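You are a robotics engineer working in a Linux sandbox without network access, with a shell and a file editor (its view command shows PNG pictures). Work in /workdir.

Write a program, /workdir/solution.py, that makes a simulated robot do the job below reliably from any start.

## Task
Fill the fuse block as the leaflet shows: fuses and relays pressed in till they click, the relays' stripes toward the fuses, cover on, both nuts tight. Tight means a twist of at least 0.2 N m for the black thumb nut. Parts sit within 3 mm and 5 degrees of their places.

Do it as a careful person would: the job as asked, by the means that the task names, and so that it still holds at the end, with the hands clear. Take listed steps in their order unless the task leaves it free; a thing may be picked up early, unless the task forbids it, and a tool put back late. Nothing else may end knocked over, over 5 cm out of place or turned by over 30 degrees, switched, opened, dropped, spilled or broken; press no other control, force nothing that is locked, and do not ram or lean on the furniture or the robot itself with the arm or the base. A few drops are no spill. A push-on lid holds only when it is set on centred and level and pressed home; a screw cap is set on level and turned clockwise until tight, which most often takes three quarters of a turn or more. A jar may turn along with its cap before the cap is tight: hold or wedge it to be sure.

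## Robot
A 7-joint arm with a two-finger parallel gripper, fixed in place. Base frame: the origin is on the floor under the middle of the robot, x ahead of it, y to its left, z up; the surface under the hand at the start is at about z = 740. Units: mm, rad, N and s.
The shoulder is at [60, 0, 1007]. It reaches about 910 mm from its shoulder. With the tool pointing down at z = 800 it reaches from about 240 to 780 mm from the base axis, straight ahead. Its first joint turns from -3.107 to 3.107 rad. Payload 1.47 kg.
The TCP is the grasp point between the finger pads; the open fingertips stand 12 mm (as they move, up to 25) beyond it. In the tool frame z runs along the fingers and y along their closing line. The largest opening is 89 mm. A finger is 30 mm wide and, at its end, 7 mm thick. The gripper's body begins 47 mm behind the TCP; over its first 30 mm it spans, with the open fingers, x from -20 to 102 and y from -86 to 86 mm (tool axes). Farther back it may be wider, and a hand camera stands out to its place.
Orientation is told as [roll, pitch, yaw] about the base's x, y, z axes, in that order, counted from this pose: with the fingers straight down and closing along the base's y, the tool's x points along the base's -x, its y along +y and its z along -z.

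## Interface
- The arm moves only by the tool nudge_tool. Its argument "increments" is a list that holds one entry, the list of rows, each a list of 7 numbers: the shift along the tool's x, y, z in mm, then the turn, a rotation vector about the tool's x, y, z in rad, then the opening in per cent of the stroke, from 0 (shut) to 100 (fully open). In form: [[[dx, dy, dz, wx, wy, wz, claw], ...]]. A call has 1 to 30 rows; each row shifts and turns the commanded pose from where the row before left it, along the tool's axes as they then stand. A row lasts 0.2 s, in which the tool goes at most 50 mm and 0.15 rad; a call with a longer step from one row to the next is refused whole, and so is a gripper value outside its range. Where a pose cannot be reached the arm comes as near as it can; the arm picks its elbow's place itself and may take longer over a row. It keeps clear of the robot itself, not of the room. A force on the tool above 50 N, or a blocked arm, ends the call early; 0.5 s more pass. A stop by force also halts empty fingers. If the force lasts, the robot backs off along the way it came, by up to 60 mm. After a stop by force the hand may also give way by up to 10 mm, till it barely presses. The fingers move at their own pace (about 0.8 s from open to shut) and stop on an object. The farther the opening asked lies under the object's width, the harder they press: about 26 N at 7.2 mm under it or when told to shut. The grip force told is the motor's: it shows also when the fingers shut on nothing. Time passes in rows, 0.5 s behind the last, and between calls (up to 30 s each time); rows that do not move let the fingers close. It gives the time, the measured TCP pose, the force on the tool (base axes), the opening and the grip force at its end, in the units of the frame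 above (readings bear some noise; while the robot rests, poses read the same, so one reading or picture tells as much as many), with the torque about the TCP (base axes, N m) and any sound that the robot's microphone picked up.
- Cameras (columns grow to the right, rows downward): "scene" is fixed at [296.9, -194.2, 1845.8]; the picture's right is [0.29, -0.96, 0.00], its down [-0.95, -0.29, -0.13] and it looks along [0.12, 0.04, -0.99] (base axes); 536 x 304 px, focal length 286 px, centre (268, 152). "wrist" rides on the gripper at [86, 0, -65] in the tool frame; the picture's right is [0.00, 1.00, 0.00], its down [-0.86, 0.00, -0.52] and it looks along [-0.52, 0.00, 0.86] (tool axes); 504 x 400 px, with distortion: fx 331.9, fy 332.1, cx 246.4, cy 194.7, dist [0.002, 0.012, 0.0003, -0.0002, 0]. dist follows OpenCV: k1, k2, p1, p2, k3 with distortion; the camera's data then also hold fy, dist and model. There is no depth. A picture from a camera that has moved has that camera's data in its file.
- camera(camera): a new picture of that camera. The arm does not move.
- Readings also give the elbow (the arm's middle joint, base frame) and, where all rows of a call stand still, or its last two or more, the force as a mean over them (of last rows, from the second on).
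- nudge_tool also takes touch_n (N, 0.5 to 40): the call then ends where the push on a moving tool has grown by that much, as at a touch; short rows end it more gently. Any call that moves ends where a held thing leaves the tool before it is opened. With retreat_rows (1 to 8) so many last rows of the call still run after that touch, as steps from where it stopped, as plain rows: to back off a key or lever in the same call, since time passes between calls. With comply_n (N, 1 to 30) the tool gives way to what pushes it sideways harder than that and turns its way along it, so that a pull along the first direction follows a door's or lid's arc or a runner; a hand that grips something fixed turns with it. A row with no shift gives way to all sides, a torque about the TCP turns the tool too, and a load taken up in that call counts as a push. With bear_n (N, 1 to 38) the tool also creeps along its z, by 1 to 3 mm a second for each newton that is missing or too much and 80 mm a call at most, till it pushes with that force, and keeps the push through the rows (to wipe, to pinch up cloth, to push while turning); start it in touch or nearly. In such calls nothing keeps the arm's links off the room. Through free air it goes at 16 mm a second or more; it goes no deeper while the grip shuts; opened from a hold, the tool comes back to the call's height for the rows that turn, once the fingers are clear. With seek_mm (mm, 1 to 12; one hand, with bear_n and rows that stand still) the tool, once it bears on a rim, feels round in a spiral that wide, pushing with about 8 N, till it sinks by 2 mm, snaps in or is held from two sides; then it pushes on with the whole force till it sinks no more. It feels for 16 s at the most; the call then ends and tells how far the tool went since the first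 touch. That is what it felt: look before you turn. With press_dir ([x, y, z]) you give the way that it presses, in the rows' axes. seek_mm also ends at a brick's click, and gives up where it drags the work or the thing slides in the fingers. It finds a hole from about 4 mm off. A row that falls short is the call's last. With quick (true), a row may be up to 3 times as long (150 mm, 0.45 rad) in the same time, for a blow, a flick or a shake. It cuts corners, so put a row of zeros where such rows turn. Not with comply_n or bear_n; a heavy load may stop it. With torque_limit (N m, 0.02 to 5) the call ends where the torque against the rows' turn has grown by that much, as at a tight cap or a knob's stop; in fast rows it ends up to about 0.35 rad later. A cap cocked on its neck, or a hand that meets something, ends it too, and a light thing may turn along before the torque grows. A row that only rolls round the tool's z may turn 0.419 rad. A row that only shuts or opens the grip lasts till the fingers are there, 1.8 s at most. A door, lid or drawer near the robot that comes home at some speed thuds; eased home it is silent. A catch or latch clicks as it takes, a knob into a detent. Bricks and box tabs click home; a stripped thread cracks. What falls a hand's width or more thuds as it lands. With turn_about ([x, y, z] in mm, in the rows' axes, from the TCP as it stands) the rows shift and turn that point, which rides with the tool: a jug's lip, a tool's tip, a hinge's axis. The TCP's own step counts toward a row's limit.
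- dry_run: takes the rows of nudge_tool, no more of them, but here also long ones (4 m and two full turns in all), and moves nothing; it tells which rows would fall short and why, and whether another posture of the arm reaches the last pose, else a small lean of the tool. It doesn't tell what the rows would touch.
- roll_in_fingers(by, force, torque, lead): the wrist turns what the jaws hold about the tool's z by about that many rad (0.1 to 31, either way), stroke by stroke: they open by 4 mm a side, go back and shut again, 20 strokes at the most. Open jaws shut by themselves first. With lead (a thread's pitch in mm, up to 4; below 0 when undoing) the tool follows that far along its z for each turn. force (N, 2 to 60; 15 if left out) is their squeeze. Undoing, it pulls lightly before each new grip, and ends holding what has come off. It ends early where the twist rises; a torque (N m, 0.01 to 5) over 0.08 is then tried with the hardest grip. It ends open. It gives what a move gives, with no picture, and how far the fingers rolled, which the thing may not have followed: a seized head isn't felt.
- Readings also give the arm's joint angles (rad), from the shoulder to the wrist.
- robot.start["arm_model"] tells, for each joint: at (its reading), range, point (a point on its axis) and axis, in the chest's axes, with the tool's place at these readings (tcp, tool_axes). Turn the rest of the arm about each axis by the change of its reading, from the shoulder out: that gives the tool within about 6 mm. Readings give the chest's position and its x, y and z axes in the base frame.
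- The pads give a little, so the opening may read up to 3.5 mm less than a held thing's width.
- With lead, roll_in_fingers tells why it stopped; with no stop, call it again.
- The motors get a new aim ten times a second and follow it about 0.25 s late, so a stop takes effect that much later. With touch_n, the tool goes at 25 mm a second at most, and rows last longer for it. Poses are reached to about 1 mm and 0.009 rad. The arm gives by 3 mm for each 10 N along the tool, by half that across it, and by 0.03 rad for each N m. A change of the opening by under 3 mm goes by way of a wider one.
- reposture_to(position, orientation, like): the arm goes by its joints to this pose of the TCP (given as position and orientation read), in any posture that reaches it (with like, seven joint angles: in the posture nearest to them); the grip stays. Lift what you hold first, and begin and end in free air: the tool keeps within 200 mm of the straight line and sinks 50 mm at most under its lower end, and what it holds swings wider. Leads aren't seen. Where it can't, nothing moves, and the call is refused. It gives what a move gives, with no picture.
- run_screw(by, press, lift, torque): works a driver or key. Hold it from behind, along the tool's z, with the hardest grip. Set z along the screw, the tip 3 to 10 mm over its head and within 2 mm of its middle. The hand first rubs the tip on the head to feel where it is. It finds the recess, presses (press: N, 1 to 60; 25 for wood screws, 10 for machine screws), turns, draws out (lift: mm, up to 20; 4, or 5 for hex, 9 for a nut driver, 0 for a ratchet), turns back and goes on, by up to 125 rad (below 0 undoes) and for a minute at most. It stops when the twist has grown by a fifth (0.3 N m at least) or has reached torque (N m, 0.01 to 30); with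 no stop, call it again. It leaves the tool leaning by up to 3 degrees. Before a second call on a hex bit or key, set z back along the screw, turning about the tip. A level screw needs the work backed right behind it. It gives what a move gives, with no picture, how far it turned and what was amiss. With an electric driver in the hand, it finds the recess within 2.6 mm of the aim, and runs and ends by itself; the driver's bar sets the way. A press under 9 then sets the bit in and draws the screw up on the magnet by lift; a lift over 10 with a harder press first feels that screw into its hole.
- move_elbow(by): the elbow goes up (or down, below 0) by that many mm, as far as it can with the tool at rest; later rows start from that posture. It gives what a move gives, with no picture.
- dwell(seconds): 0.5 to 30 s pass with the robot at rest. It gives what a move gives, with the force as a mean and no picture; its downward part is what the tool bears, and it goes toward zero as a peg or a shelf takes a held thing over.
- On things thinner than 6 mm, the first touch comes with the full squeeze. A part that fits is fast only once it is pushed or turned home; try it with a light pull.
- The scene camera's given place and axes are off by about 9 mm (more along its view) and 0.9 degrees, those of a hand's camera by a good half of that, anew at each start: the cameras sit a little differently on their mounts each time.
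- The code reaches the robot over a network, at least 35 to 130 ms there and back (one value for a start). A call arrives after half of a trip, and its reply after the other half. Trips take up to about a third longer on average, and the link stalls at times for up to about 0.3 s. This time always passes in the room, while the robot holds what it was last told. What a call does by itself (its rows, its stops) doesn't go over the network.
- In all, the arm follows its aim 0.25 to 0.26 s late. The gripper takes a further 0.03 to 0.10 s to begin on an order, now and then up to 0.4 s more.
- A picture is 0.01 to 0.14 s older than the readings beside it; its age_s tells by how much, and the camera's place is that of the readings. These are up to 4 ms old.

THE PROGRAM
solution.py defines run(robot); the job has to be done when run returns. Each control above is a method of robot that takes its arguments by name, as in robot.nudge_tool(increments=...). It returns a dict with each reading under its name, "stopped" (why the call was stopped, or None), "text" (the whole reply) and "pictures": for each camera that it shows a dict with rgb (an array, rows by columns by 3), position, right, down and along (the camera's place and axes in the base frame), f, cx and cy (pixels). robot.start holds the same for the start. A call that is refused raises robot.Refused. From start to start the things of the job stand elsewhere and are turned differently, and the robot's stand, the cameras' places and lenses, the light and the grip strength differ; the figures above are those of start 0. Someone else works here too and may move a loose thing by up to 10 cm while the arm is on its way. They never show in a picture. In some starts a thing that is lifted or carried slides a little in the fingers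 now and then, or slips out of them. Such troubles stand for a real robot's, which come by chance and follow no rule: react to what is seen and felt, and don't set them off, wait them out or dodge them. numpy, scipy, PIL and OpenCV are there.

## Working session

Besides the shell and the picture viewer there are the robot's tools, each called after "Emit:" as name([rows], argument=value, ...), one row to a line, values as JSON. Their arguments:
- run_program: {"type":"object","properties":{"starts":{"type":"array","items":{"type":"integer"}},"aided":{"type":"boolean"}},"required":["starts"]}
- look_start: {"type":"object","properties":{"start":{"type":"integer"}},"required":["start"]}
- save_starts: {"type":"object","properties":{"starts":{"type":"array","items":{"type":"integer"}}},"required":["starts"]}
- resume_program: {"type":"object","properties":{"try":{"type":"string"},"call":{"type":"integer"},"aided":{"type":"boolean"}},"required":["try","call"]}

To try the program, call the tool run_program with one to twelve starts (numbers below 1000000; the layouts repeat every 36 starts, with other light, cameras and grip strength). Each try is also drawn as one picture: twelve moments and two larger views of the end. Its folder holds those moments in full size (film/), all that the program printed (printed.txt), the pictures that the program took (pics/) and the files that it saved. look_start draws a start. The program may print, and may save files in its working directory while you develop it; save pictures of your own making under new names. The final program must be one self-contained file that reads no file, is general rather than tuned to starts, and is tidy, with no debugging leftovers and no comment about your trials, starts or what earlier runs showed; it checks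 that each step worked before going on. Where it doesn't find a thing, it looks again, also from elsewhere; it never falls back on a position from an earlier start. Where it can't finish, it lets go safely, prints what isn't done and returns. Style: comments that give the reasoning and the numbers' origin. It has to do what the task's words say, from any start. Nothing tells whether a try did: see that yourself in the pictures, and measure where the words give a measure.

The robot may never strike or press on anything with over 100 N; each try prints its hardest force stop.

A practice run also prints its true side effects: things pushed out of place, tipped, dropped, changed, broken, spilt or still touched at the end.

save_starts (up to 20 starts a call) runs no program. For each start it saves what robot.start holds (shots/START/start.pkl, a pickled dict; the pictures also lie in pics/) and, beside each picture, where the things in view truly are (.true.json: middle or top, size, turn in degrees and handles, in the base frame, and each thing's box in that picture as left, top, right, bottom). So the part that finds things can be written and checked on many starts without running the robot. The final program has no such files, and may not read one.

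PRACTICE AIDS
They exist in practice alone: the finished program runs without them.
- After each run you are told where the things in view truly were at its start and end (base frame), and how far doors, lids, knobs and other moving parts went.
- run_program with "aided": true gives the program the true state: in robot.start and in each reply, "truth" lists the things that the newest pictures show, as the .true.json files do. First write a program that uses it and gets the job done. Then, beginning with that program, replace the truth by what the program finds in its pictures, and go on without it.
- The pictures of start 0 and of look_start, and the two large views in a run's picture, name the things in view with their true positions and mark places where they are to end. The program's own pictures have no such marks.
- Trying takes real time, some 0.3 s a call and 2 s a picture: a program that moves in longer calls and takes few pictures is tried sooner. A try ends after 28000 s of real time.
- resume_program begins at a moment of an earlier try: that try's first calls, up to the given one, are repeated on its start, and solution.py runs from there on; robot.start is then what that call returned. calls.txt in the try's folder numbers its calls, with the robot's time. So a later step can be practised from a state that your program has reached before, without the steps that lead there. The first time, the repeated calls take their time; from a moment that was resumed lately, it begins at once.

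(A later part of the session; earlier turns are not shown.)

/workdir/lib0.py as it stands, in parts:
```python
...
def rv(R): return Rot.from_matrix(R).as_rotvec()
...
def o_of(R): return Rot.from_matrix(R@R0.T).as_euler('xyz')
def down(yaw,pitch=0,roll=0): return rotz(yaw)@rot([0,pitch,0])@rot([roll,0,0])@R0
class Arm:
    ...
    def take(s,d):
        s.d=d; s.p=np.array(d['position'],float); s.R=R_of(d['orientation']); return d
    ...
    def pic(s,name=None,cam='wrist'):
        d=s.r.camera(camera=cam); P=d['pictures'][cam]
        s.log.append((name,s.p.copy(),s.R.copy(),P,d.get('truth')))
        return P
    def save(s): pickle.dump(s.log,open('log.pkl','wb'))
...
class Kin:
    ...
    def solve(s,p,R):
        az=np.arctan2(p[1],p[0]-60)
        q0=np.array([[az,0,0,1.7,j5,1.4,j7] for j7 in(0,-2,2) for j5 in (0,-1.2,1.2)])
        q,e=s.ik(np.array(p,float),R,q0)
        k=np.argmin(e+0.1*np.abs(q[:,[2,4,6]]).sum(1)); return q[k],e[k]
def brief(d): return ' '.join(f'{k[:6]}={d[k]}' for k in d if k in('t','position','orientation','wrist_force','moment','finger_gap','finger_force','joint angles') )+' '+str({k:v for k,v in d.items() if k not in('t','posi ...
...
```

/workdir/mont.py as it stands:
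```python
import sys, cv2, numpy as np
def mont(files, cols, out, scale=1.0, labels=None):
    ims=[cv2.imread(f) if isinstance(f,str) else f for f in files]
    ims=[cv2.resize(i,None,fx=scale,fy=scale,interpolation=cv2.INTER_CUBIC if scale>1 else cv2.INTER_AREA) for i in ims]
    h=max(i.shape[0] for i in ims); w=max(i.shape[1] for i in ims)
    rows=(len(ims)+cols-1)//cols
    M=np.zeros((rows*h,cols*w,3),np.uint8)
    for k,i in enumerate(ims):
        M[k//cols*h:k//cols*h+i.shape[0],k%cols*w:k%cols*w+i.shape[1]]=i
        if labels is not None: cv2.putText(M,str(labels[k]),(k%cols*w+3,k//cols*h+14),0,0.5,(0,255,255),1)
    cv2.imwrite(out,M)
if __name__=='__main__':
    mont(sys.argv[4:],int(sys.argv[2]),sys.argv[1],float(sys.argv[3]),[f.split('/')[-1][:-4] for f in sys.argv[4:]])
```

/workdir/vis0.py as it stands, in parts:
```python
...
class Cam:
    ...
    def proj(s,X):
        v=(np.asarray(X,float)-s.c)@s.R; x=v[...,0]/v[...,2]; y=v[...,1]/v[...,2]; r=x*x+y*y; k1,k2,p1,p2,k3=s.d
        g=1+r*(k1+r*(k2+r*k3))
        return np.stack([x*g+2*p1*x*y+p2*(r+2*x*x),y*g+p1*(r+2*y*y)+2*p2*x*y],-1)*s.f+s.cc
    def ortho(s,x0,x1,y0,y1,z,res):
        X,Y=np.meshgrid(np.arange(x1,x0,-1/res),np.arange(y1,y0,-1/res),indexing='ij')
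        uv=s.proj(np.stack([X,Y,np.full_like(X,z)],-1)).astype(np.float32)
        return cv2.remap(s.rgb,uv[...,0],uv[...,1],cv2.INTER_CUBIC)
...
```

View /workdir/tmp/a.png

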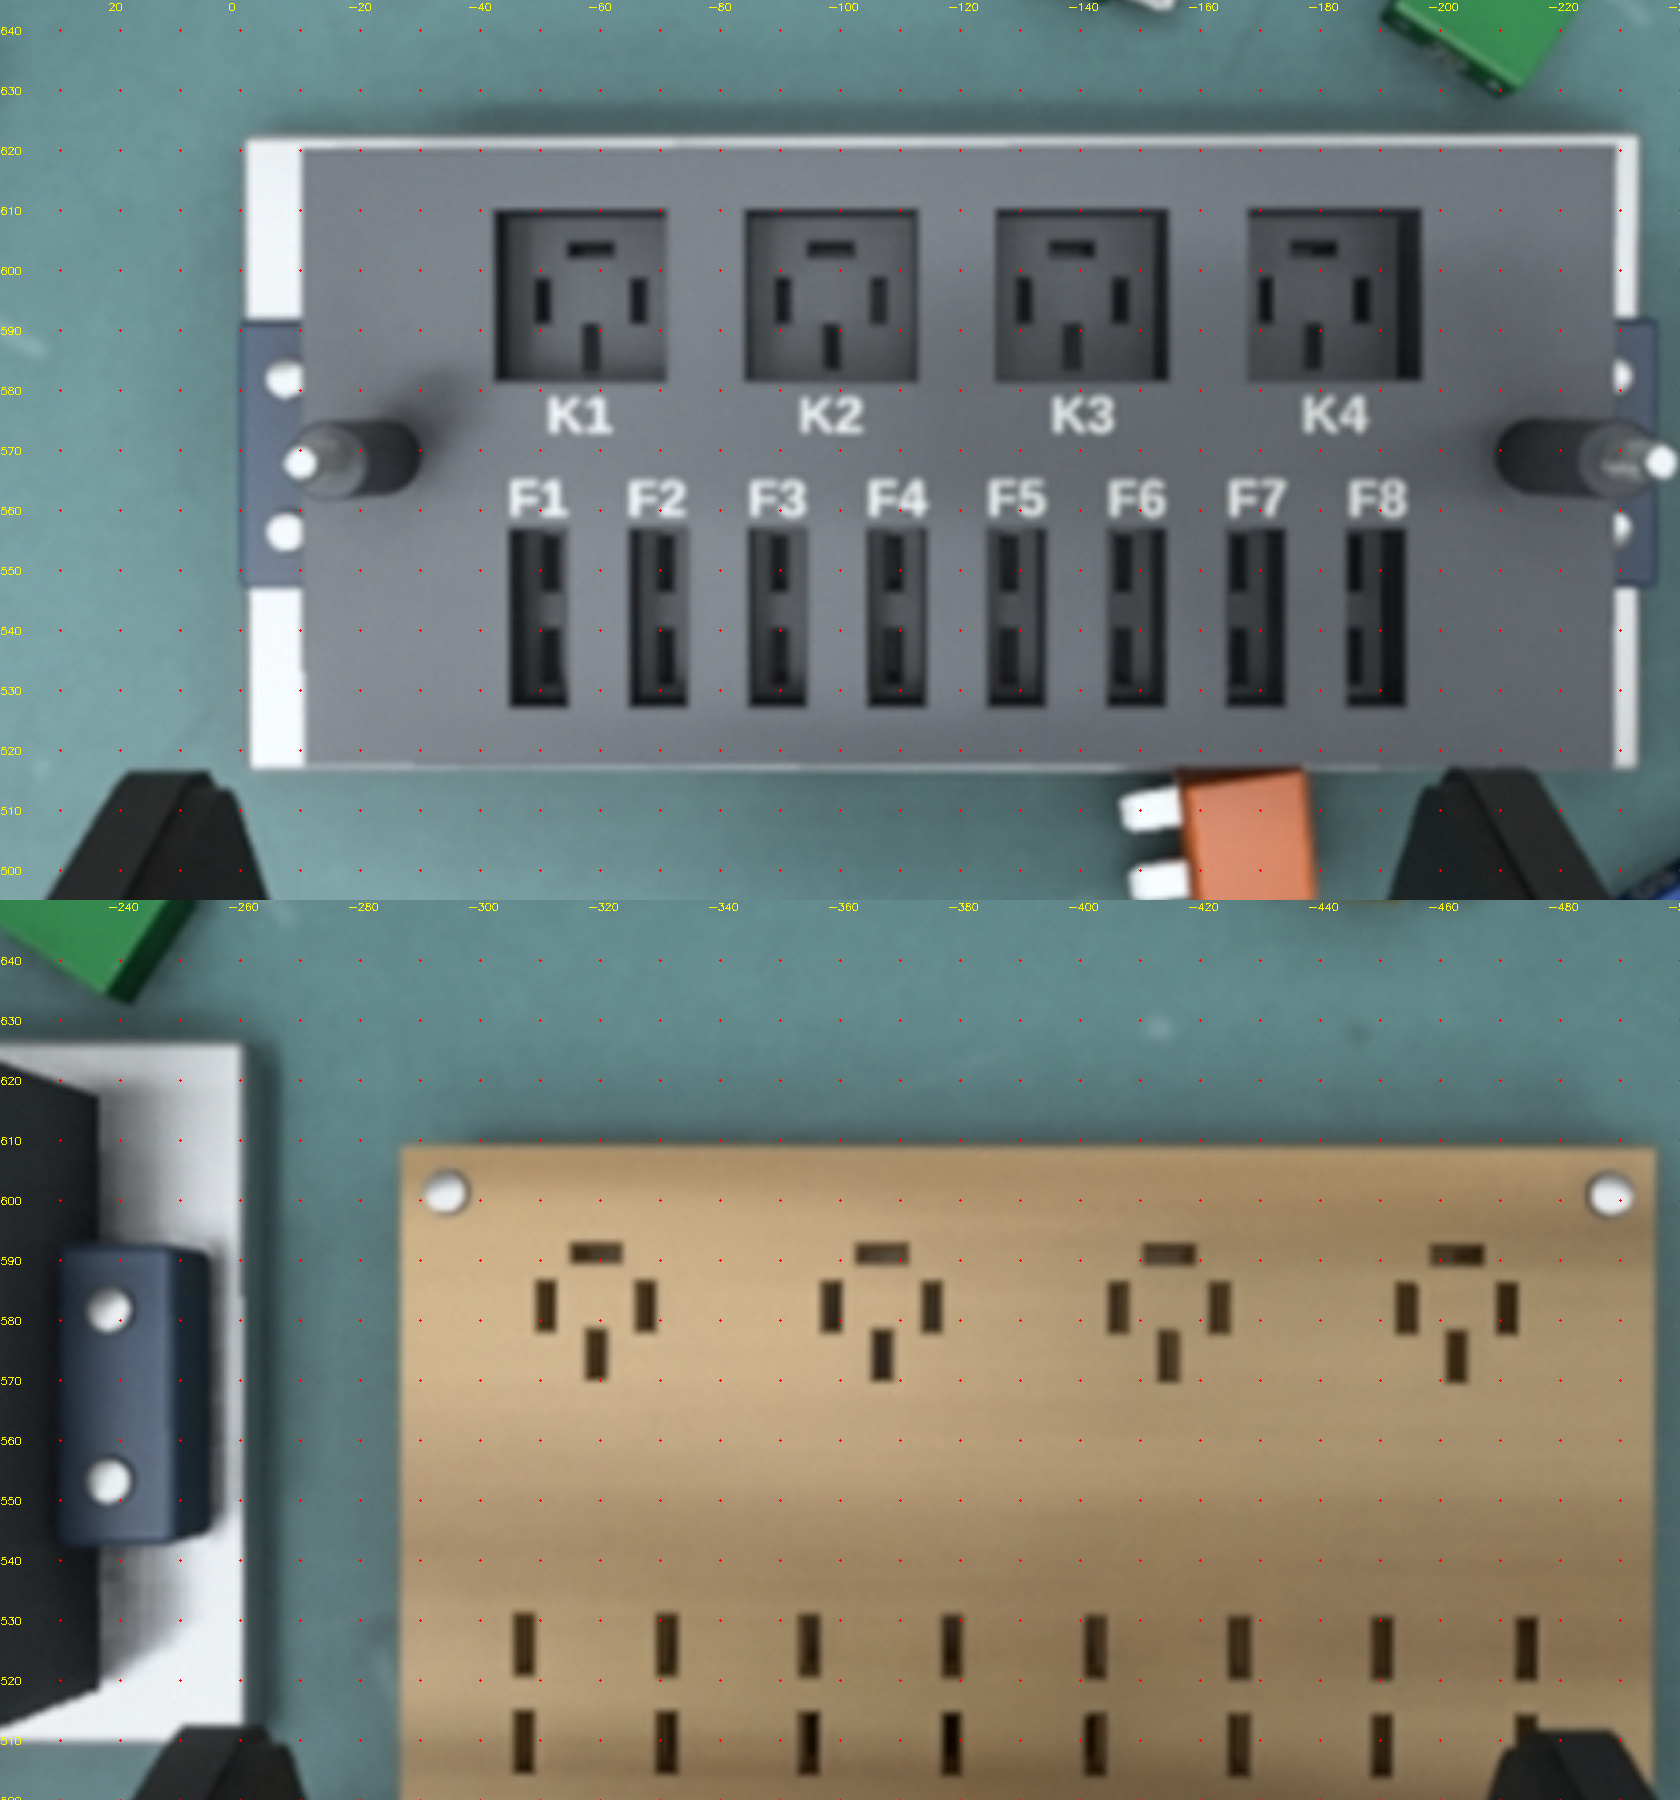

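```bash
cd /workdir; cat > ba0.py <<'E'
from vis0 import *
from scipy.optimize import least_squares
L=[l for l in pickle.load(open('runs/005_start0/log.pkl','rb')) if l[0]=='blk']
pts=[];kind=[]
for k in range(8):
    for x in (525.7,509.6): pts.append([x,-307.3-23.9*k,759.3]); kind.append((5.3,1.8,-1))
for k in range(4):
    y=-319.3-47.9*k
    for p,h in (([591.1,y],(1.8,4.4)),([582.3,y+8.4],(4.4,1.8)),([582.3,y-8.4],(4.4,1.8)),([574.2,y],(4.4,1.8))): pts.append(p+[759.3]); kind.append((*h,-1))
for k in range(8): pts.append([562,-49.7-19.95*k,785.5]); kind.append((3,5,1))
for k in range(4): pts.append([576,-56.5-41.9*k,785.5]); kind.append((3,5.5,1))
pts=np.array(pts)
def measure(c,X,kd,m):
    res=5; hx,hy,sg=kd; r=(X[0]-hx-m,X[0]+hx+m,X[1]-hy-m,X[1]+hy+m)
    uv=c.proj(X)
    if not(10<uv[0]<494 and 10<uv[1]<390): return None
    I=c.ortho(*r,X[2],res).astype(float).mean(2)*sg
    lo,hi=np.percentile(I,[25 if sg>0 else 50,98])
    if hi-lo<40: return None
    B=(I>(lo+hi)/2).astype(np.uint8); n,lab,st,ce=cv2.connectedComponentsWithStats(B)
    ok=[i for i in range(1,n) if st[i,0]>0 and st[i,1]>0 and st[i,0]+st[i,2]<I.shape[1] and st[i,1]+st[i,3]<I.shape[0]]
    M=np.isin(lab,ok); A=M.sum()/res**2
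    if not (0.6<A/(4*hx*hy)<1.3 if sg<0 else 0.3<A/(4*hx*hy)<.8): return None
    W=cv2.dilate(M.astype(np.uint8),np.ones((5,5)))*np.clip((I-lo)/(hi-lo)*2-.5,0,1); i,j=np.indices(I.shape)
    return c.proj([r[1]-(W*i).sum()/W.sum()/res,r[3]-(W*j).sum()/W.sum()/res,X[2]])
cal=np.zeros(6); intr=np.zeros(4)
for it,free in enumerate((0,0,0,1,1)):
    obs=[]
    for v,l in enumerate(L):
        c=Cam(l[3],cal,intr)
        for k in range(len(pts)):
            m=measure(c,pts[k],kind[k],3.5 if it==0 else 2)
            if m is not None: obs.append((v,k,*m))
    obs=np.array(obs); V=obs[:,0].astype(int); Kk=obs[:,1].astype(int)
    def f(x):
        P=x[10:].reshape(-1,3); r=np.zeros((len(obs),2))
        for v in np.unique(V): r[V==v]=Cam(L[v][3],x[:6],x[6:10]*free).proj(P[Kk[V==v]])-obs[V==v,2:]
        return np.r_[r.ravel(),x[6:10]*1e-3]
    s=least_squares(f,np.r_[cal,intr,pts.ravel()],loss='soft_l1',f_scale=.3,x_scale='jac')
    cal=s.x[:6];intr=s.x[6:10]*free;pts=s.x[10:].reshape(-1,3); r=s.fun[:-4].reshape(-1,2)
    print(len(obs),cal[:3],cal[3:]*1000,intr,'rms',np.sqrt((r**2).mean()),np.median(np.abs(r)))
for v in np.unique(V): print(v,(V==v).sum(),r[V==v].mean(0),end=';')
print(); print(pts.round(2).tolist())
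pickle.dump((cal,intr),open('tmp/cal0.pkl','wb'))
E
python3 ba0.py
```

```text
406 [ 0.928 -2.475  0.724] [-4.443 -5.32   3.502] [-0. -0.  0. -0.] rms 0.6295466189086664 0.2975426508028818
449 [ 0.672 -2.562  1.147] [-4.198 -4.032  1.925] [-0. -0.  0. -0.] rms 0.645276262276722 0.3056573601623569
449 [ 0.671 -2.562  1.145] [-4.197 -4.03   1.919] [-0.  0.  0.  0.] rms 0.6452061446629256 0.3035354107742023
449 [ 0.427 -2.428  6.625] [ 3.156 -2.941  2.054] [-0.022  0.044 -2.299  0.002] rms 0.6427612438083301 0.3051931185208616
449 [ 0.426 -2.429  6.606] [ 3.139 -2.953  2.056] [-0.022  0.038 -2.296  0.002] rms 0.6427806330308418 0.3050366442991219
0 12 [0.005 0.132];1 13 [ 0.429 -0.075];2 16 [ 0.006 -0.173];3 12 [0.161 0.12 ];4 17 [-0.104 -0.057];5 12 [ 0.197 -0.025];6 12 [0.292 0.334];7 12 [-0.365 -0.114];8 12 [0.508 0.215];9 12 [-0.191 -0.283];10 31 [-1.894 -1.651];11 32 [-0.706 -0.254];12 32 [0.159 0.526];13 32 [-0.068  0.278];14 32 [ 0.093 -0.118];15 31 [-1.105  0.671];16 33 [ 0.182 -0.551];17 32 [ 0.452 -0.497];18 32 [-0.084  0.529];19 32 [0.473 0.125];
[[528.34, -305.31, 756.7], [511.63, -305.24, 756.66], [528.32, -329.27, 756.68], [511.47, -329.26, 756.67], [528.22, -353.24, 756.61], [511.45, -353.21, 756.53], [528.26, -377.23, 756.53], [511.32, -377.2, 756.49], [528.2, -401.19, 756.61], [511.35, -401.14, 756.59], [528.11, -425.18, 756.65], [511.3, -425.15, 756.55], [528.03, -449.18, 756.51], [511.31, -449.13, 756.5], [528.01, -473.15, 756.6], [511.47, -473.0, 756.58], [594.01, -317.38, 756.59], [585.01, -308.96, 756.64], [584.95, -325.78, 756.7], [576.95, -317.34, 756.67], [593.98, -365.37, 756.76], [584.98, -356.91, 756.74], [584.94, -373.69, 756.63], [576.91, -365.3, 756.54], [593.9, -413.36, 756.76], [584.89, -404.84, 756.76], [584.86, -421.66, 756.72], [576.82,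 -413.25, 756.66], [593.79, -461.35, 756.67], [584.79, -452.83, 756.67], [584.71, -469.67, 756.62], [576.73, -461.21, 756.67], [563.64, -48.76, 782.97], [563.63, -68.97, 782.93], [563.57, -89.24, 782.93], [563.56, -109.17, 783.01], [563.62, -129.17, 783.0], [563.45, -149.31, 782.93], [563.86, -168.82, 782.81], [563.36, -189.53, 782.91], [577.34, -55.77, 782.96], [577.29, -98.03, 782.98], [577.29, -140.35, 782.66], [577.23, -182.19, 782.99]]
```

```bash
cd /workdir; cat >> lib0.py <<'E'
class Arm2(Arm):
    def __init__(s,robot):
        Arm.__init__(s,robot); s.sync()
    def sync(s): s.cp,s.cR=s.p.copy(),s.R.copy()
    def path(s,way,step=45,turn=0.14,claw=None,rest=0,**kw):
        if claw is not None: s.claw=claw
        rows=[]
        for p,R in way:
            p=np.array(p,float); R=s.cR if R is None else R
            rows+=s.rows(s.cp,s.cR,p,R,step,turn); s.cp,s.cR=p,R
        rows+=[[0,0,0,0,0,0,float(s.claw)]]*rest
        for i in range(0,len(rows),30):
            d=s.take(s.r.nudge_tool(increments=[rows[i:i+30]],**kw))
            if d['stopped'] or any('reach' in k for k in d): s.sync(); break
        return d
    def go(s,p,R=None,**kw): return s.path([(p,R)],**kw)
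    def repo(s,K,p,R):
        q,e=K.solve(p,R); s.take(s.r.reposture_to(position=[float(x) for x in p],orientation=[float(x) for x in o_of(R)],like=[float(x) for x in q])); s.cp,s.cR=np.array(p,float),R
    def grip(s,mm,n=1): return s.go(s.cp,claw=mm/.89,rest=n-1)
    def err(s): return np.r_[s.p-s.cp,1000*rv(s.R@s.cR.T)].round(1)
    def look(s,target,dist,R,name='blk'):
        along=R@np.array([-.52,0,.86]); along/=np.linalg.norm(along)
        s.go(np.array(target)-dist*along-R@np.array([86,0,-65.]),R,rest=3); return s.pic(name)
E
cat lib0.py > solution.py; cat >> solution.py <<'E'
def run(robot):
    a=Arm2(robot); K=Kin(robot.start)
    a.repo(K,[450,-100,1050],down(np.pi))
    for tgt,dist in(([570,-100,780],230),([570,-370,760],230)):
        for yaw,pit in((0,.3),(0,-.1),(.8,0.1),(1.57,.4),(2.0,0),(0,0),(-.8,.1),(-1.57,.3),(-2.0,0),(0,.2)):
            a.look(tgt,dist+(60 if pit==0 else 0),down(np.pi+yaw-(0.5 if tgt[1]<-200 else 0)*-0,pit)); print(a.err(),a.d['joint angles'])
    a.repo(K,[450,-100,1050],down(np.pi))
    R=down(np.pi/2); P=np.array([545,-110,850.])
    a.go(P+[0,0,40],R)
    for off in([0,0,0],[3,3,0],[-3,-3,0]):
        for i in range(4):
            a.path([(P+[0,0,25]+off,R),(P+[0,0,12],R),(P,R)],step=5,rest=1); print(off,a.err())
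    for i in range(8): a.go(a.cp-[0,0,2],rest=1); print('down',a.err())
    for i in range(10): a.go(a.cp+[0,.3,0],rest=1); print('y',a.p,a.err())
    for i in range(10): a.go(a.cp+[-.3,0,0],rest=1); print('x',a.p,a.err())
    a.go([450,-20,860],down(np.pi))
    for g,xy,z in((0,[450,-20],775),(30,[450,-20],775),(50,[450,-20],775),(89,[450,-20],765),(0,[570,-120],818),(0,[555,-390],792)):
        a.grip(g); a.go([*xy,860]); a.go([*xy,z])
        d=a.go([*xy,z-22],step=1,touch_n=3); print(g,brief(d))
        d=a.take(robot.dwell(seconds=.5)); print(brief(d))
        d=a.go(a.cp+[0,0,-1],rest=2); print(brief(d))
        d=a.go(a.cp+[0,0,-1],rest=2); print(brief(d))
        d=a.go(a.cp+[0,0,20],rest=2); print(a.err()); a.sync()
        a.go([*xy,860])
    a.save()
E
```

```text
(no output)
```

Emit:
run_program(starts=[0])

```text
start 0: the program ran to its end; ended at 205 s after 138 calls; force stops 0; side effects: none; picture: runs/006_start0/film.png
truly, at the start (base frame, mm): clear cover middle [622.0, 191.0, 763.0], turned -58.0 degrees; black relay middle [367.0, -161.0, 760.0], turned -112.0 degrees; blue relay middle [440.0, -515.0, 754.0], turned -49.0 degrees; black relay middle [421.0, -327.0, 754.0], turned -92.0 degrees; white relay middle [374.0, -296.0, 760.0], turned 109.0 degrees; green blade fuse middle [673.0, -154.0, 744.0], turned 65.0 degrees; yellow blade fuse middle [350.0, -357.0, 744.0], turned 171.0 degrees; red blade fuse middle [717.0, -352.0, 744.0], turned -82.0 degrees; orange blade fuse middle [735.0, -297.0, 744.0], turned 24.0 degrees; blue blade fuse middle [471.0, -268.0, 744.0], turned 32.0 degrees; yellow blade fuse middle [673.0, -454.0, 744.0], turned 86.0 degrees; orange blade fuse middle [496.0, -172.0, 749.0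], turned 0.0 degrees; green blade fuse middle [661.0, -228.0, 744.0], turned 147.0 degrees; black thumb nut middle [402.0, -81.0, 747.0], turned -126.0 degrees; black thumb nut middle [397.0, 77.0, 747.0], turned -104.0 degrees; leaflet middle [851.0, -21.0, 873.0], turned -87.0 degrees
truly, at the end (base frame, mm): clear cover middle [622.0, 191.0, 763.0], turned -58.0 degrees; black relay middle [367.0, -161.0, 760.0], turned -112.0 degrees; blue relay middle [440.0, -515.0, 754.0], turned -49.0 degrees; black relay middle [421.0, -327.0, 754.0], turned -92.0 degrees; white relay middle [374.0, -296.0, 760.0], turned 109.0 degrees; green blade fuse middle [673.0, -154.0, 744.0], turned 65.0 degrees; yellow blade fuse middle [350.0, -357.0, 744.0], turned 171.0 degrees; red blade fuse middle [717.0, -352.0, 744.0], turned -82.0 degrees; orange blade fuse middle [735.0, -297.0, 744.0], turned 24.0 degrees; blue blade fuse middle [471.0, -268.0, 744.0], turned 32.0 degrees; orange blade fuse middle [496.0, -172.0, 749.0], turned 0.0 degrees; green blade fuse middle [661.0, -228.0, 744.0], turned 147.0 degrees; black thumb nut middle [402.0, -81.0, 747.0], turned -126.0 degrees; black thumb nut middle [397.0, 77.0, 747.0], turned -104.0 degrees; magnifying glass middle [900.0, -540.0, 749.0], turned -78.0 degrees
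 ]
0 t=184.8 positi=[570.9, -119.4, 806.4] orient=[0.0, 0.0, 3.142] wrist_=[-0.1, 0.9, 0.4] moment=[0.0, -0.03, -0.01] finger=0.1 finger=19.5 joint =[-0.267, 0.4, 0.038, 2.011, -0.024, 0.731, -0.211] {'stopped': "stopped in row 15: the force on the tool changed by as much as was asked; the commanded pose now lies on the row's line, as far along as the tool got", 'stopped in row 15': "the force on the tool changed by as much as was asked; the commanded pose now lies on the row's line, as far along as the tool got"}
t=185.9 positi=[571.0, -119.4, 806.4] orient=[0.002, 0.0, 3.142] wrist_=[-0.4, 0.0, 0.3] moment=[0.01, -0.03, 0.0] finger=0.1 finger=19.2 joint =[-0.267, 0.4, 0.038, 2.011, -0.024, 0.731, -0.211] {'mean force': [-0.18, -0.49, 0.65]}
t=187.1 positi=[571.1, -119.4, 806.4] orient=[0.0, 0.0, 3.142] wrist_=[-1.0, 0.4, 1.8] moment=[0.03, 0.02, 0.05] finger=0.1 finger=19.1 joint =[-0.267, 0.401, 0.038, 2.011, -0.024, 0.731, -0.211] {'mean force': [-0.37, 0.09, 2.24]}
t=188.2 positi=[571.1, -119.4, 806.4] orient=[0.0, 0.0, 3.142] wrist_=[-2.0, 0.6, 4.7] moment=[-0.01, 0.02, -0.02] finger=0.1 finger=19.5 joint =[-0.267, 0.401, 0.038, 2.009, -0.024, 0.731, -0.211] {'mean force': [-1.23, 0.25, 4.36]}
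[-0.8  0.1 -1.3 -2.  -0.   0. ]
0 t=199.2 positi=[555.5, -389.5, 780.4] orient=[0.0, 0.0, 3.142] wrist_=[-0.7, -0.3, 0.9] moment=[0.02, 0.03, -0.01] finger=0.1 finger=19.2 joint =[-0.614, 0.761, -0.066, 1.494, 0.058, 0.888, -0.698] {'stopped': "stopped in row 16: the force on the tool changed by as much as was asked; the commanded pose now lies on the row's line, as far along as the tool got", 'stopped in row 16': "the force on the tool changed by as much as was asked; the commanded pose now lies on the row's line, as far along as the tool got"}
t=200.3 positi=[555.7, -389.5, 780.4] orient=[0.002, 0.0, 3.142] wrist_=[-0.2, 0.5, 0.1] moment=[0.01, 0.02, 0.02] finger=0.1 finger=19.2 joint =[-0.614, 0.761, -0.066, 1.494, 0.058, 0.888, -0.698] {'mean force': [-0.04, 0.16, 0.34]}
t=201.4 positi=[555.3, -390.3, 780.2] orient=[0.0, 0.0, 3.142] wrist_=[-0.7, 1.7, 3.1] moment=[0.05, -0.02, 0.03] finger=0.1 finger=19.5 joint =[-0.616, 0.763, -0.066, 1.491, 0.059, 0.89, -0.702] {'mean force': [0.49, 0.81, 2.41]}
t=202.6 positi=[555.3, -390.2, 780.1] orient=[0.002, 0.0, 3.142] wrist_=[-0.6, 1.2, 4.7] moment=[0.02, 0.06, 0.01] finger=0.1 finger=19.4 joint =[-0.616, 0.763, -0.066, 1.492, 0.058, 0.888, -0.7] {'mean force': [-1.17, 1.37, 4.07]}
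[-0.2  0.1  0.  -2.  -0.   0. ]
```

```bash
cd /workdir; D=$(ls -d runs/*|tail -1); cat $D/printed.txt | cut -c1-420 | sed 's/finger=[0-9.]* joint =[^]]*]//; s/ moment=[^]]*]//; s/orient=[^]]*]//'; sed -i "s#runs/005_start0#$D#" ba0.py; python3 ba0.py
```

```text
[-0.4  0.6  1.1 -4.8  1.  -1.1] [-0.197, 0.023, -0.01, 2.267, 0.106, 0.56, -0.288]
[-0.3 -0.1  0.2 -0.  -1.  -1.6] [-0.161, 0.443, -0.012, 1.602, -0.012, 1.194, -0.166]
[-0.   0.3  0.9  0.7  2.1 -2.2] [-0.295, 0.215, 0.11, 1.944, 0.075, 0.932, -1.03]
[ 0.7 -0.9 -0.6  1.  -1.8  0.8] [-0.541, 0.344, 0.178, 1.773, 0.337, 1.197, -2.089]
[-0.5 -0.8  0.3 -2.7  1.   0.6] [-0.354, 0.056, 0.272, 1.988, -0.019, 1.1, -2.073]
[ 0.1  0.5 -0.6 -1.   0.  -0.4] [-0.216, 0.386, 0.054, 1.548, -0.023, 1.208, -0.157]
[ 0.2 -0.2 -0.5 -0.  -0.  -1.6] [-0.133, 0.213, -0.066, 1.955, -0.054, 0.892, 0.635]
[ 0.2 -0.4 -0.1  3.   0.   1.4] [0.061, 0.201, -0.14, 1.974, -0.326, 0.972, 1.679]
[-0.3  0.7 -0.1 -1.   2.7 -0.6] [-0.101, 0.136, -0.227, 1.892, 0.033, 1.121, 1.66]
[ 0.7 -0.1 -0.7  0.   2.  -1.6] [-0.143, 0.119, -0.063, 2.114, 0.072, 0.717, -0.251]
[ 0.3 -1.2  2.7 -0.   0.   2.6] [-0.55, 0.435, -0.157, 1.744, 0.372, 0.766, -0.93]
[-0.   0.3 -1.1  4.  -1.   0. ] [-0.475, 0.908, -0.19, 0.92, 0.098, 1.41, -0.618]
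[ 0.2  0.1 -0.7  0.6  4.9  2. ] [-0.627, 0.614, -0.003, 1.401, 0.11, 1.119, -1.477]
[-0.7 -0.6 -0.8  1.  -0.9 -2.8] [-0.829, 1.084, 0.19, 0.597, 0.134, 1.735, -2.281]
[-0.5  1.1 -0.2  0.6  3.6 -1.4] [-0.745, 0.379, 0.208, 1.625, -0.086, 1.15, -2.515]
[-0.3 -0.1 -1.4  0.   1.  -0.4] [-0.522, 0.871, -0.113, 0.831, 0.087, 1.445, -0.606]
[ 0.3 -0.1 -1.1 -0.6  3.5  2.1] [-0.422, 0.623, -0.274, 1.433, 0.164, 1.012, 0.077]
[-0.2  0.8 -1.1  3.   1.9  1.8] [-0.093, 0.543, -0.546, 1.669, 0.024, 0.84, 1.002]
[ 0.3  0.3 -2.5 -1.   2.7  1.4] [-0.407, 0.705, -0.504, 1.192, 0.326, 1.323, 1.11]
[-0.1  0.9 -0.7  2.9  3.   0.2] [-0.574, 0.511, -0.099, 1.606, 0.222, 0.887, -0.787]
[0, 0, 0] [ 0.2 -0.8  0.7  4.  -2.  -3.8]
[0, 0, 0] [-0.5 -0.6  0.   4.  -2.  -3.8]
[0, 0, 0] [-0.4 -0.6  0.6  4.  -2.  -3.8]
[0, 0, 0] [ 0.8  0.2  0.6  4.  -2.  -3.8]
[3, 3, 0] [-0.6 -0.8  0.5  4.  -2.  -3.8]
[3, 3, 0] [ 0.  -0.7  1.8  4.  -2.  -3.8]
[3, 3, 0] [-0.3  0.7  1.2  4.  -2.  -3.8]
[3, 3, 0] [-0.4 -0.1  2.2  4.  -2.  -3.8]
[-3, -3, 0] [ 0.5  0.4  2.1  4.  -2.  -3.8]
[-3, -3, 0] [ 0.2 -0.1  1.7  4.  -2.  -3.8]
[-3, -3, 0] [-0.1  0.1  3.3  4.  -2.  -3.8]
[-3, -3, 0] [ 0.3 -0.4  3.4  4.  -2.  -3.8]
down [-0.1 -0.4  3.   4.  -2.  -3.8]
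down [-0.1 -0.2  2.8  4.  -2.  -3.8]
down [ 0.  -0.3  2.5  4.  -2.  -3.8]
down [-0.1 -0.2  3.2  4.  -2.  -3.8]
down [ 0.2 -0.3  2.8  4.  -2.  -3.8]
down [ 0.2  0.8  2.7  3.  -2.  -1.8]
down [ 0.2  0.7  2.6  3.  -2.  -3.8]
down [ 0.4 -0.2  3.5  3.  -2.  -3.8]
y [ 545.3 -110.1  837.5] [ 0.3 -0.4  3.5  3.  -2.  -3.8]
y [ 544.7 -109.9  837.6] [-0.3 -0.5  3.6  3.  -2.  -3.8]
y [ 544.6 -109.9  837.5] [-0.4 -0.8  3.5  3.  -2.  -3.8]
y [ 544.7 -109.9  837.5] [-0.3 -1.1  3.5  3.  -2.  -3.8]
y [ 544.1 -108.9  837.2] [-0.9 -0.4  3.2  3.  -2.  -3.8]
y [ 544.2 -108.9  837.2] [-0.8 -0.7  3.2  3.  -2.  -3.8]
y [ 545.3 -108.5  837.2] [ 0.3 -0.6  3.2  3.  -2.  -3.8]
y [ 544.8 -107.6  837.3] [-0.2  0.   3.3  3.  -2.  -1.8]
y [ 544.8 -107.6  837.3] [-0.2 -0.3  3.3  3.  -2.  -3.8]
y [ 544.8 -107.6  837.3] [-0.2 -0.6  3.3  3.  -2.  -3.8]
x [ 544.4 -106.6  837.3] [-0.3  0.4  3.3  4.  -2.  -1.8]
x [ 544.5 -106.7  837.3] [ 0.1  0.3  3.3  4.  -2.  -3.8]
x [ 544.5 -106.7  837.3] [ 0.4  0.3  3.3  4.  -2.  -3.8]
x [ 544.5 -106.7  837.3] [ 0.7  0.3  3.3  4.  -2.  -3.8]
x [ 543.5 -107.1  837.4] [-0.  -0.1  3.4  4.  -2.  -3.8]
x [ 544.1 -107.8  836.5] [ 0.9 -0.8  2.5  4.  -2.  -3.8]
x [ 542.7 -107.1  836.3] [-0.2 -0.1  2.3  4.  -2.  -3.8]
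x [ 542.8 -107.1  836.4] [ 0.2 -0.1  2.4  4.  -2.  -3.8]
x [ 542.8 -107.2  837.3] [ 0.5 -0.2  3.3  4.  -2.  -3.8]
x [ 541.9 -107.4  836.4] [-0.1 -0.4  2.4  4.  -2.  -3.8]
0 t=135.7 positi=[449.8, -20.5, 764.4]  wrist_=[-0.4, 0.1, 0.5] finger=0.2  {'stopped': "stopped in row 16: the force on the tool changed by as much as was asked; the commanded pose now lies on the row's line, as far along as the tool got", 'stopped in row 16': "the force on the tool changed 
t=136.8 positi=[450.0, -20.5, 764.4]  wrist_=[0.5, 0.0, 0.3] finger=0.2  {'mean force': [0.02, -0.09, 0.2]}
t=138.0 positi=[450.4, -20.0, 764.2]  wrist_=[0.3, -0.5, 3.9] finger=0.2  {'mean force': [-0.15, -1.26, 2.44]}
t=139.1 positi=[450.4, -20.0, 764.2]  wrist_=[-1.2, -1.0, 5.9] finger=0.2  {'mean force': [-1.4, -0.28, 5.46]}
[ 0.7  1.5 -1.5 -0.  -1.  -0. ]
30 t=147.5 positi=[449.6, -21.4, 765.0]  wrist_=[0.2, -0.5, 0.8] finger=30.0  {'stopped': "stopped in row 14: the force on the tool changed by as much as was asked; the commanded pose now lies on the row's line, as far along as the tool got", 'stopped in row 14': "the force on the tool changed
t=148.6 positi=[449.6, -21.4, 765.0]  wrist_=[-0.5, 0.0, 0.7] finger=30.0  {'mean force': [0.12, -0.06, 0.22]}
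t=149.7 positi=[449.7, -21.4, 764.9]  wrist_=[-1.4, 0.3, 2.9] finger=30.0  {'mean force': [-0.66, -0.34, 2.38]}
t=150.9 positi=[449.7, -21.2, 764.9]  wrist_=[-0.8, -2.1, 4.3] finger=30.0  {'mean force': [-1.53, -1.43, 5.29]}
[-0.3 -0.4  0.3 -0.  -2.   0. ]
50 t=159.0 positi=[449.7, -19.3, 762.9]  wrist_=[-0.7, 0.1, -0.1] finger=50.0  {'stopped': "stopped in row 14: the force on the tool changed by as much as was asked; the commanded pose now lies on the row's line, as far along as the tool got", 'stopped in row 14': "the force on the tool changed
t=160.1 positi=[449.7, -19.3, 762.9]  wrist_=[0.1, -0.7, -0.3] finger=50.0  {'mean force': [0.2, -0.21, 0.32]}
t=161.3 positi=[449.8, -19.4, 762.9]  wrist_=[-0.7, -0.4, 2.5] finger=50.0  {'mean force': [-0.88, -0.35, 2.23]}
t=162.4 positi=[449.8, -19.4, 762.8]  wrist_=[-0.8, 0.5, 5.8] finger=50.0  {'mean force': [-1.9, 0.11, 5.22]}
[ 0.2  0.4 -0.9  0.   0.   0. ]
89 t=171.5 positi=[450.3, -19.9, 752.5]  wrist_=[-0.1, -0.8, 1.0] finger=88.8  {'stopped': "stopped in row 16: the force on the tool changed by as much as was asked; the commanded pose now lies on the row's line, as far along as the tool got", 'stopped in row 16': "the force on the tool changed by 
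t=172.6 positi=[450.3, -19.9, 752.5]  wrist_=[-0.5, 0.3, 0.0] finger=88.8  {'mean force': [-0.21, -0.17, 0.29]}
t=173.7 positi=[449.9, -20.1, 752.4]  wrist_=[1.7, 0.2, 1.7] finger=88.8  {'mean force': [1.11, 0.51, 2.5]}
t=174.9 positi=[449.8, -20.1, 752.4]  wrist_=[-1.6, -0.1, 6.4] finger=88.8  {'mean force': [-0.91, 0.25, 5.71]}
[-1.3 -0.8 -1.  -2.  -0.   0. ]
0 t=184.8 positi=[570.9, -119.4, 806.4]  wrist_=[-0.1, 0.9, 0.4] finger=0.1  {'stopped': "stopped in row 15: the force on the tool changed by as much as was asked; the commanded pose now lies on the row's line, as far along as the tool got", 'stopped in row 15': "the force on the tool changed by as 
t=185.9 positi=[571.0, -119.4, 806.4]  wrist_=[-0.4, 0.0, 0.3] finger=0.1  {'mean force': [-0.18, -0.49, 0.65]}
t=187.1 positi=[571.1, -119.4, 806.4]  wrist_=[-1.0, 0.4, 1.8] finger=0.1  {'mean force': [-0.37, 0.09, 2.24]}
t=188.2 positi=[571.1, -119.4, 806.4]  wrist_=[-2.0, 0.6, 4.7] finger=0.1  {'mean force': [-1.23, 0.25, 4.36]}
[-0.8  0.1 -1.3 -2.  -0.   0. ]
0 t=199.2 positi=[555.5, -389.5, 780.4]  wrist_=[-0.7, -0.3, 0.9] finger=0.1  {'stopped': "stopped in row 16: the force on the tool changed by as much as was asked; the commanded pose now lies on the row's line, as far along as the tool got", 'stopped in row 16': "the force on the tool changed by 
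t=200.3 positi=[555.7, -389.5, 780.4]  wrist_=[-0.2, 0.5, 0.1] finger=0.1  {'mean force': [-0.04, 0.16, 0.34]}
t=201.4 positi=[555.3, -390.3, 780.2]  wrist_=[-0.7, 1.7, 3.1] finger=0.1  {'mean force': [0.49, 0.81, 2.41]}
t=202.6 positi=[555.3, -390.2, 780.1]  wrist_=[-0.6, 1.2, 4.7] finger=0.1  {'mean force': [-1.17, 1.37, 4.07]}
[-0.2  0.1  0.  -2.  -0.   0. ]
437 [ 0.199 -3.396  2.54 ] [-7.301 -1.8    0.248] [ 0. -0. -0. -0.] rms 0.13295241433046404 0.08620436092090245
470 [ 0.293 -3.238  2.48 ] [-6.625 -2.174  0.739] [-0. -0. -0.  0.] rms 0.14311096368536644 0.09133614079766517
470 [ 0.293 -3.239  2.481] [-6.632 -2.175  0.744] [ 0.  0. -0. -0.] rms 0.1432414529250812 0.09081357411933766
469 [ 0.179 -3.243  1.755] [-6.681 -3.752  0.993] [ 0.002 -0.696  0.012  0.001] rms 0.13846422940523082 0.09086908780223268
471 [ 0.184 -3.232  1.741] [-6.629 -3.717  1.021] [ 0.002 -0.677  0.011  0.001] rms 0.13855586701307135 0.08981731098113244
0 12 [-0.188 -0.01 ];1 13 [0.038 0.039];2 15 [-0.031  0.128];3 12 [-0.047 -0.09 ];4 30 [-0.039 -0.084];5 19 [-0.066 -0.019];6 12 [-0.058 -0.222];7 12 [-0.165 -0.113];8 12 [0.166 0.001];9 12 [ 0.146 -0.038];10 32 [ 0.11  -0.147];11 32 [ 0.073 -0.093];12 32 [-0.091  0.048];13 32 [-0.057  0.055];14 32 [0.174 0.046];15 34 [-0.07   0.187];16 32 [-0.13   0.086];17 32 [0.094 0.096];18 32 [-0.01  -0.076];19 32 [ 0.05  -0.015];
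[[528.49, -305.14, 756.08], [511.77, -305.08, 756.05], [528.5, -329.11, 756.11], [511.66, -329.1, 756.01], [528.5, -353.12, 756.16], [511.68, -353.1, 756.03], [528.6, -377.11, 756.17], [511.67, -377.1, 756.06], [528.55, -401.05, 756.2], [511.7, -401.07, 756.16], [528.58, -425.05, 756.28], [511.77, -425.03, 756.21], [528.52, -449.04, 756.28], [511.84, -449.04, 756.25], [528.57, -472.98, 756.39], [511.91, -473.0, 756.29], [594.18, -317.09, 756.13], [585.18, -308.72, 756.08], [585.19, -325.55, 756.13], [577.18, -317.11, 756.09], [594.18, -365.14, 756.17], [585.23, -356.72, 756.16], [585.2, -373.53, 756.13], [577.19, -365.13, 756.12], [594.26, -413.14, 756.28], [585.16, -404.68, 756.24], [585.18, -421.49, 756.25], [577.12, -413.08, 756.18], [594.23, -461.11, 756.3], [585.19, -452.67, 756.25], [585.2, -469.49, 756.27], [577.16, -461.06, 756.28], [563.56, -48.88, 783.0], [563.65, -69.05, 783.11], [563.67, -89.22, 783.09], [563.67, -109.1, 782.94], [563.76, -129.07, 782.93], [563.57, -149.11, 782.96], [563.95, -168.52, 782.93], [563.44, -189.24, 782.76], [577.34, -55.86, 782.91], [577.33, -97.95, 782.83], [577.36, -140.06, 783.0], [577.34, -181.93, 782.82]]
```

```bash
cd /workdir
cat >> lib0.py <<'E'
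def fb(a,tag=''):
    d=a.d; x={k:v for k,v in d.items() if k not in('t','position','orientation','wrist_force','moment','finger_gap','finger_force','joint angles','text','pictures','truth','elbow','chest position','chest axes',"joints allow a turn about the tool's z of",'arm_model','mean force') and v is not None and not k.startswith('stopped in')}
    print(tag,a.p,'e',a.err()[:3],'F',d.get('mean force',d['wrist_force']),'M',d['moment'],'g',d['finger_gap'],d['finger_force'],{k:str(v)[:110] for k,v in x.items()} or '')
def fine(a,p,R=None,tol=.25,n=12):
    p=np.array(p,float); a.go(p,R,rest=1)
    for i in range(n):
        e=p-a.p
        if np.hypot(*e[:2])<tol and abs(e[2])<.8: break
        a.cp=a.cp-e*.7; a.go(p,rest=1)
    a.cp=p.copy(); return i
E
cat lib0.py > solution.py; cat >> solution.py <<'E'
def run(robot):
    a=Arm2(robot); K=Kin(robot.start); rad=np.radians
    B=np.array([570.7,-119.05,782])
    def relay(xy,yaw,k,off,seek):
        a.repo(K,[*xy,900],down(rad(yaw+180)))
        a.grip(45); fine(a,[*xy,820],tol=.5); a.go([*xy,792],rest=1); a.grip(0,3); fb(a,'grip'); z=a.p[2]; a.pic('held')
        a.go([*xy,900]); a.pic('held')
        T=B+[27,63-42*k,0]+off
        a.go([T[0],T[1],900],down(rad(90)));
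        z0=z-740+782   # pin tips at the block top
        print(fine(a,[T[0],T[1],z0+3])); fb(a,'above'); a.pic('above')
        print(fine(a,[T[0],T[1],z0-8])); fb(a,'in'); a.pic('in')
        if seek:
            a.go(a.cp,rest=3,bear_n=25,seek_mm=3); fb(a,'seek'); print(a.d['text']); a.sync()
        else:
          for i in range(30):
            a.go(a.cp-[0,0,1],rest=2); fb(a,'d%.1f'%(z0-a.p[2]))
            if a.d['wrist_force'][2]>35: break
        print('depth',z0-a.p[2])
        a.pic('end'); a.sync(); a.go(a.cp,rest=2); fb(a,'sync'); a.grip(40,2); fb(a,'open'); a.go(a.cp+[0,0,100],rest=2); a.pic('after')
    relay([367,-161],-112,0,[0,0,0],False)
    relay([374,-296],109,3,[1,1,0],True)
    a.save()
E
```

```text
(no output)
```

Emit:
run_program(starts=[0], aided=true)

```text
start 0: the program ran to its end; ended at 133 s after 105 calls; force stops 0; side effects: none; picture: runs/007_start0/film.png
truly, at the start (base frame, mm): clear cover middle [622.0, 191.0, 763.0], turned -58.0 degrees; black relay middle [367.0, -161.0, 760.0], turned -112.0 degrees; blue relay middle [440.0, -515.0, 754.0], turned -49.0 degrees; black relay middle [421.0, -327.0, 754.0], turned -92.0 degrees; white relay middle [374.0, -296.0, 760.0], turned 109.0 degrees; green blade fuse middle [673.0, -154.0, 744.0], turned 65.0 degrees; yellow blade fuse middle [350.0, -357.0, 744.0], turned 171.0 degrees; red blade fuse middle [717.0, -352.0, 744.0], turned -82.0 degrees; orange blade fuse middle [735.0, -297.0, 744.0], turned 24.0 degrees; blue blade fuse middle [471.0, -268.0, 744.0], turned 32.0 degrees; yellow blade fuse middle [673.0, -454.0, 744.0], turned 86.0 degrees; orange blade fuse middle [496.0, -172.0, 749.0], turned 0.0 degrees; green blade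 fuse middle [661.0, -228.0, 744.0], turned 147.0 degrees; black thumb nut middle [402.0, -81.0, 747.0], turned -126.0 degrees; black thumb nut middle [397.0, 77.0, 747.0], turned -104.0 degrees; leaflet middle [851.0, -21.0, 873.0], turned -87.0 degrees
truly, at the end (base frame, mm): clear cover middle [622.0, 191.0, 763.0], turned -58.0 degrees; black relay middle [602.0, -55.0, 792.0], turned -90.0 degrees; blue relay middle [440.0, -515.0, 754.0], turned -49.0 degrees; white relay middle [597.0, -180.0, 792.0], turned -164.0 degrees; green blade fuse middle [673.0, -154.0, 744.0], turned 65.0 degrees; red blade fuse middle [717.0, -352.0, 744.0], turned -82.0 degrees; orange blade fuse middle [735.0, -297.0, 744.0], turned 24.0 degrees; yellow blade fuse middle [673.0, -454.0, 744.0], turned 86.0 degrees; orange blade fuse middle [496.0, -172.0, 749.0], turned 0.0 degrees; green blade fuse middle [661.0, -228.0, 744.0], turned 147.0 degrees; black thumb nut middle [402.0, -81.0, 747.0], turned -126.0 degrees; black thumb nut middle [397.0, 77.0, 747.0], turned -104.0 degrees; leaflet middle [851.0, -21.0, 873.0], turned -87.0 degrees
0.56, -0.01] g 28.5 25.6 
d12.0 [599.7 -56.5 822.2] e [ 2.  -0.5 17. ] F [-10.39, 0.73, 28.05] M [0.02, 0.52, 0.01] g 28.5 25.9 
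d12.6 [599.6 -56.6 821.6] e [ 1.9 -0.6 17.4] F [-10.52, 0.41, 27.41] M [0.03, 0.53, -0.01] g 28.5 25.5 
d14.5 [599.4 -56.5 819.7] e [ 1.7 -0.5 16.5] F [-11.53, 0.4, 27.62] M [0.05, 0.54, 0.0] g 27.9 26.1 
d14.9 [599.3 -56.5 819.3] e [ 1.6 -0.5 17.1] F [-11.68, -0.08, 27.83] M [0.03, 0.54, 0.01] g 27.9 26.0 
d17.5 [599.4 -56.7 816.7] e [ 1.7 -0.7 15.5] F [-12.8, -0.32, 27.62] M [0.0, 0.59, 0.05] g 27.9 26.2 
d18.6 [599.  -56.6 815.6] e [ 1.3 -0.6 15.4] F [-13.2, -0.33, 27.64] M [0.02, 0.57, 0.02] g 27.9 25.9 
d19.8 [599.  -56.5 814.4] e [ 1.3 -0.5 15.2] F [-13.32, -0.3, 27.48] M [0.03, 0.53, 0.02] g 27.9 26.5 
d20.9 [598.9 -56.6 813.3] e [ 1.2 -0.6 15.1] F [-13.17, -0.67, 27.69] M [0.1, 0.52, -0.03] g 27.9 25.4 
d21.9 [598.9 -56.5 812.3] e [ 1.2 -0.5 15.1] F [-13.59, -0.55, 27.12] M [0.04, 0.54, 0.0] g 27.9 26.0 
d22.9 [601.9 -56.5 811.3] e [ 4.2 -0.5 15.1] F [-7.62, -0.56, 24.83] M [0.03, 0.28, 0.02] g 27.9 26.2 
depth 22.90000000000009
sync [601.9 -56.5 811.3] e [0. 0. 0.] F [-6.59, -0.08, 24.39] M [0.04, 0.31, -0.01] g 27.9 25.9 
open [602.2 -56.3 811.2] e [ 0.3  0.2 -0.1] F [0.24, 0.04, 0.11] M [0.0, 0.01, -0.02] g 39.7 0.0 
grip [ 374.8 -296.8  791.6] e [ 0.8 -0.8 -0.4] F [0.17, -0.18, 0.16] M [0.0, -0.02, -0.03] g 28.2 25.6 
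11
above [ 598.9 -180.8  836.3] e [ 0.2  0.2 -0.3] F [-0.2, -0.4, -0.2] M [-0.01, 0.0, 0.04] g 28.2 26.4 
4
in [ 598.6 -180.9  825.5] e [-0.1  0.2 -0.1] F [0.1, 0.4, -0.8] M [0.01, 0.01, -0.01] g 28.2 25.6 
seek [ 598.2 -178.9  823.5] e [-0.5  2.2 -2.1] F [-0.75, -0.82, 7.53] M [0.01, 0.09, 0.02] g 28.2 26.3 {'the tool went since the first touch': '[-0.7, 1.9, 0.0]'}
t: 128.2
position: [598.2, -178.9, 823.5]
orientation: [-0.003, -0.002, 0.279]
wrist_force: [-2.4, -1.2, 9.2]
mean force: [-0.75, -0.82, 7.53]
moment: [0.01, 0.09, 0.02]
finger_gap: 28.2
finger_force: 26.3
joint angles: [1.838, -1.595, -1.395, 1.709, -1.574, 1.747, -3.018]
elbow: [185.0, -270.6, 1008.4]
joints allow a turn about the tool's z of: [6.109, 0.0]
the tool went since the first touch: [-0.7, 1.9, 0.0]
chest position: [-0.3, 0.1, 1007.1]
chest axes: [[1.0, 0.0, 0.0002], [0.0, 1.0, 0.0], [-0.0002, 0.0, 1.0]]
depth 10.100000000000023
sync [ 598.3 -178.9  823.5] e [0.1 0.  0. ] F [-2.26, -1.63, 8.85] M [-0.01, 0.08, 0.04] g 28.2 25.4 
open [ 598.2 -179.   823.6] e [ 0.  -0.1  0.1] F [-0.16, -0.15, 0.15] M [0.01, 0.0, 0.03] g 39.9 0.0
```

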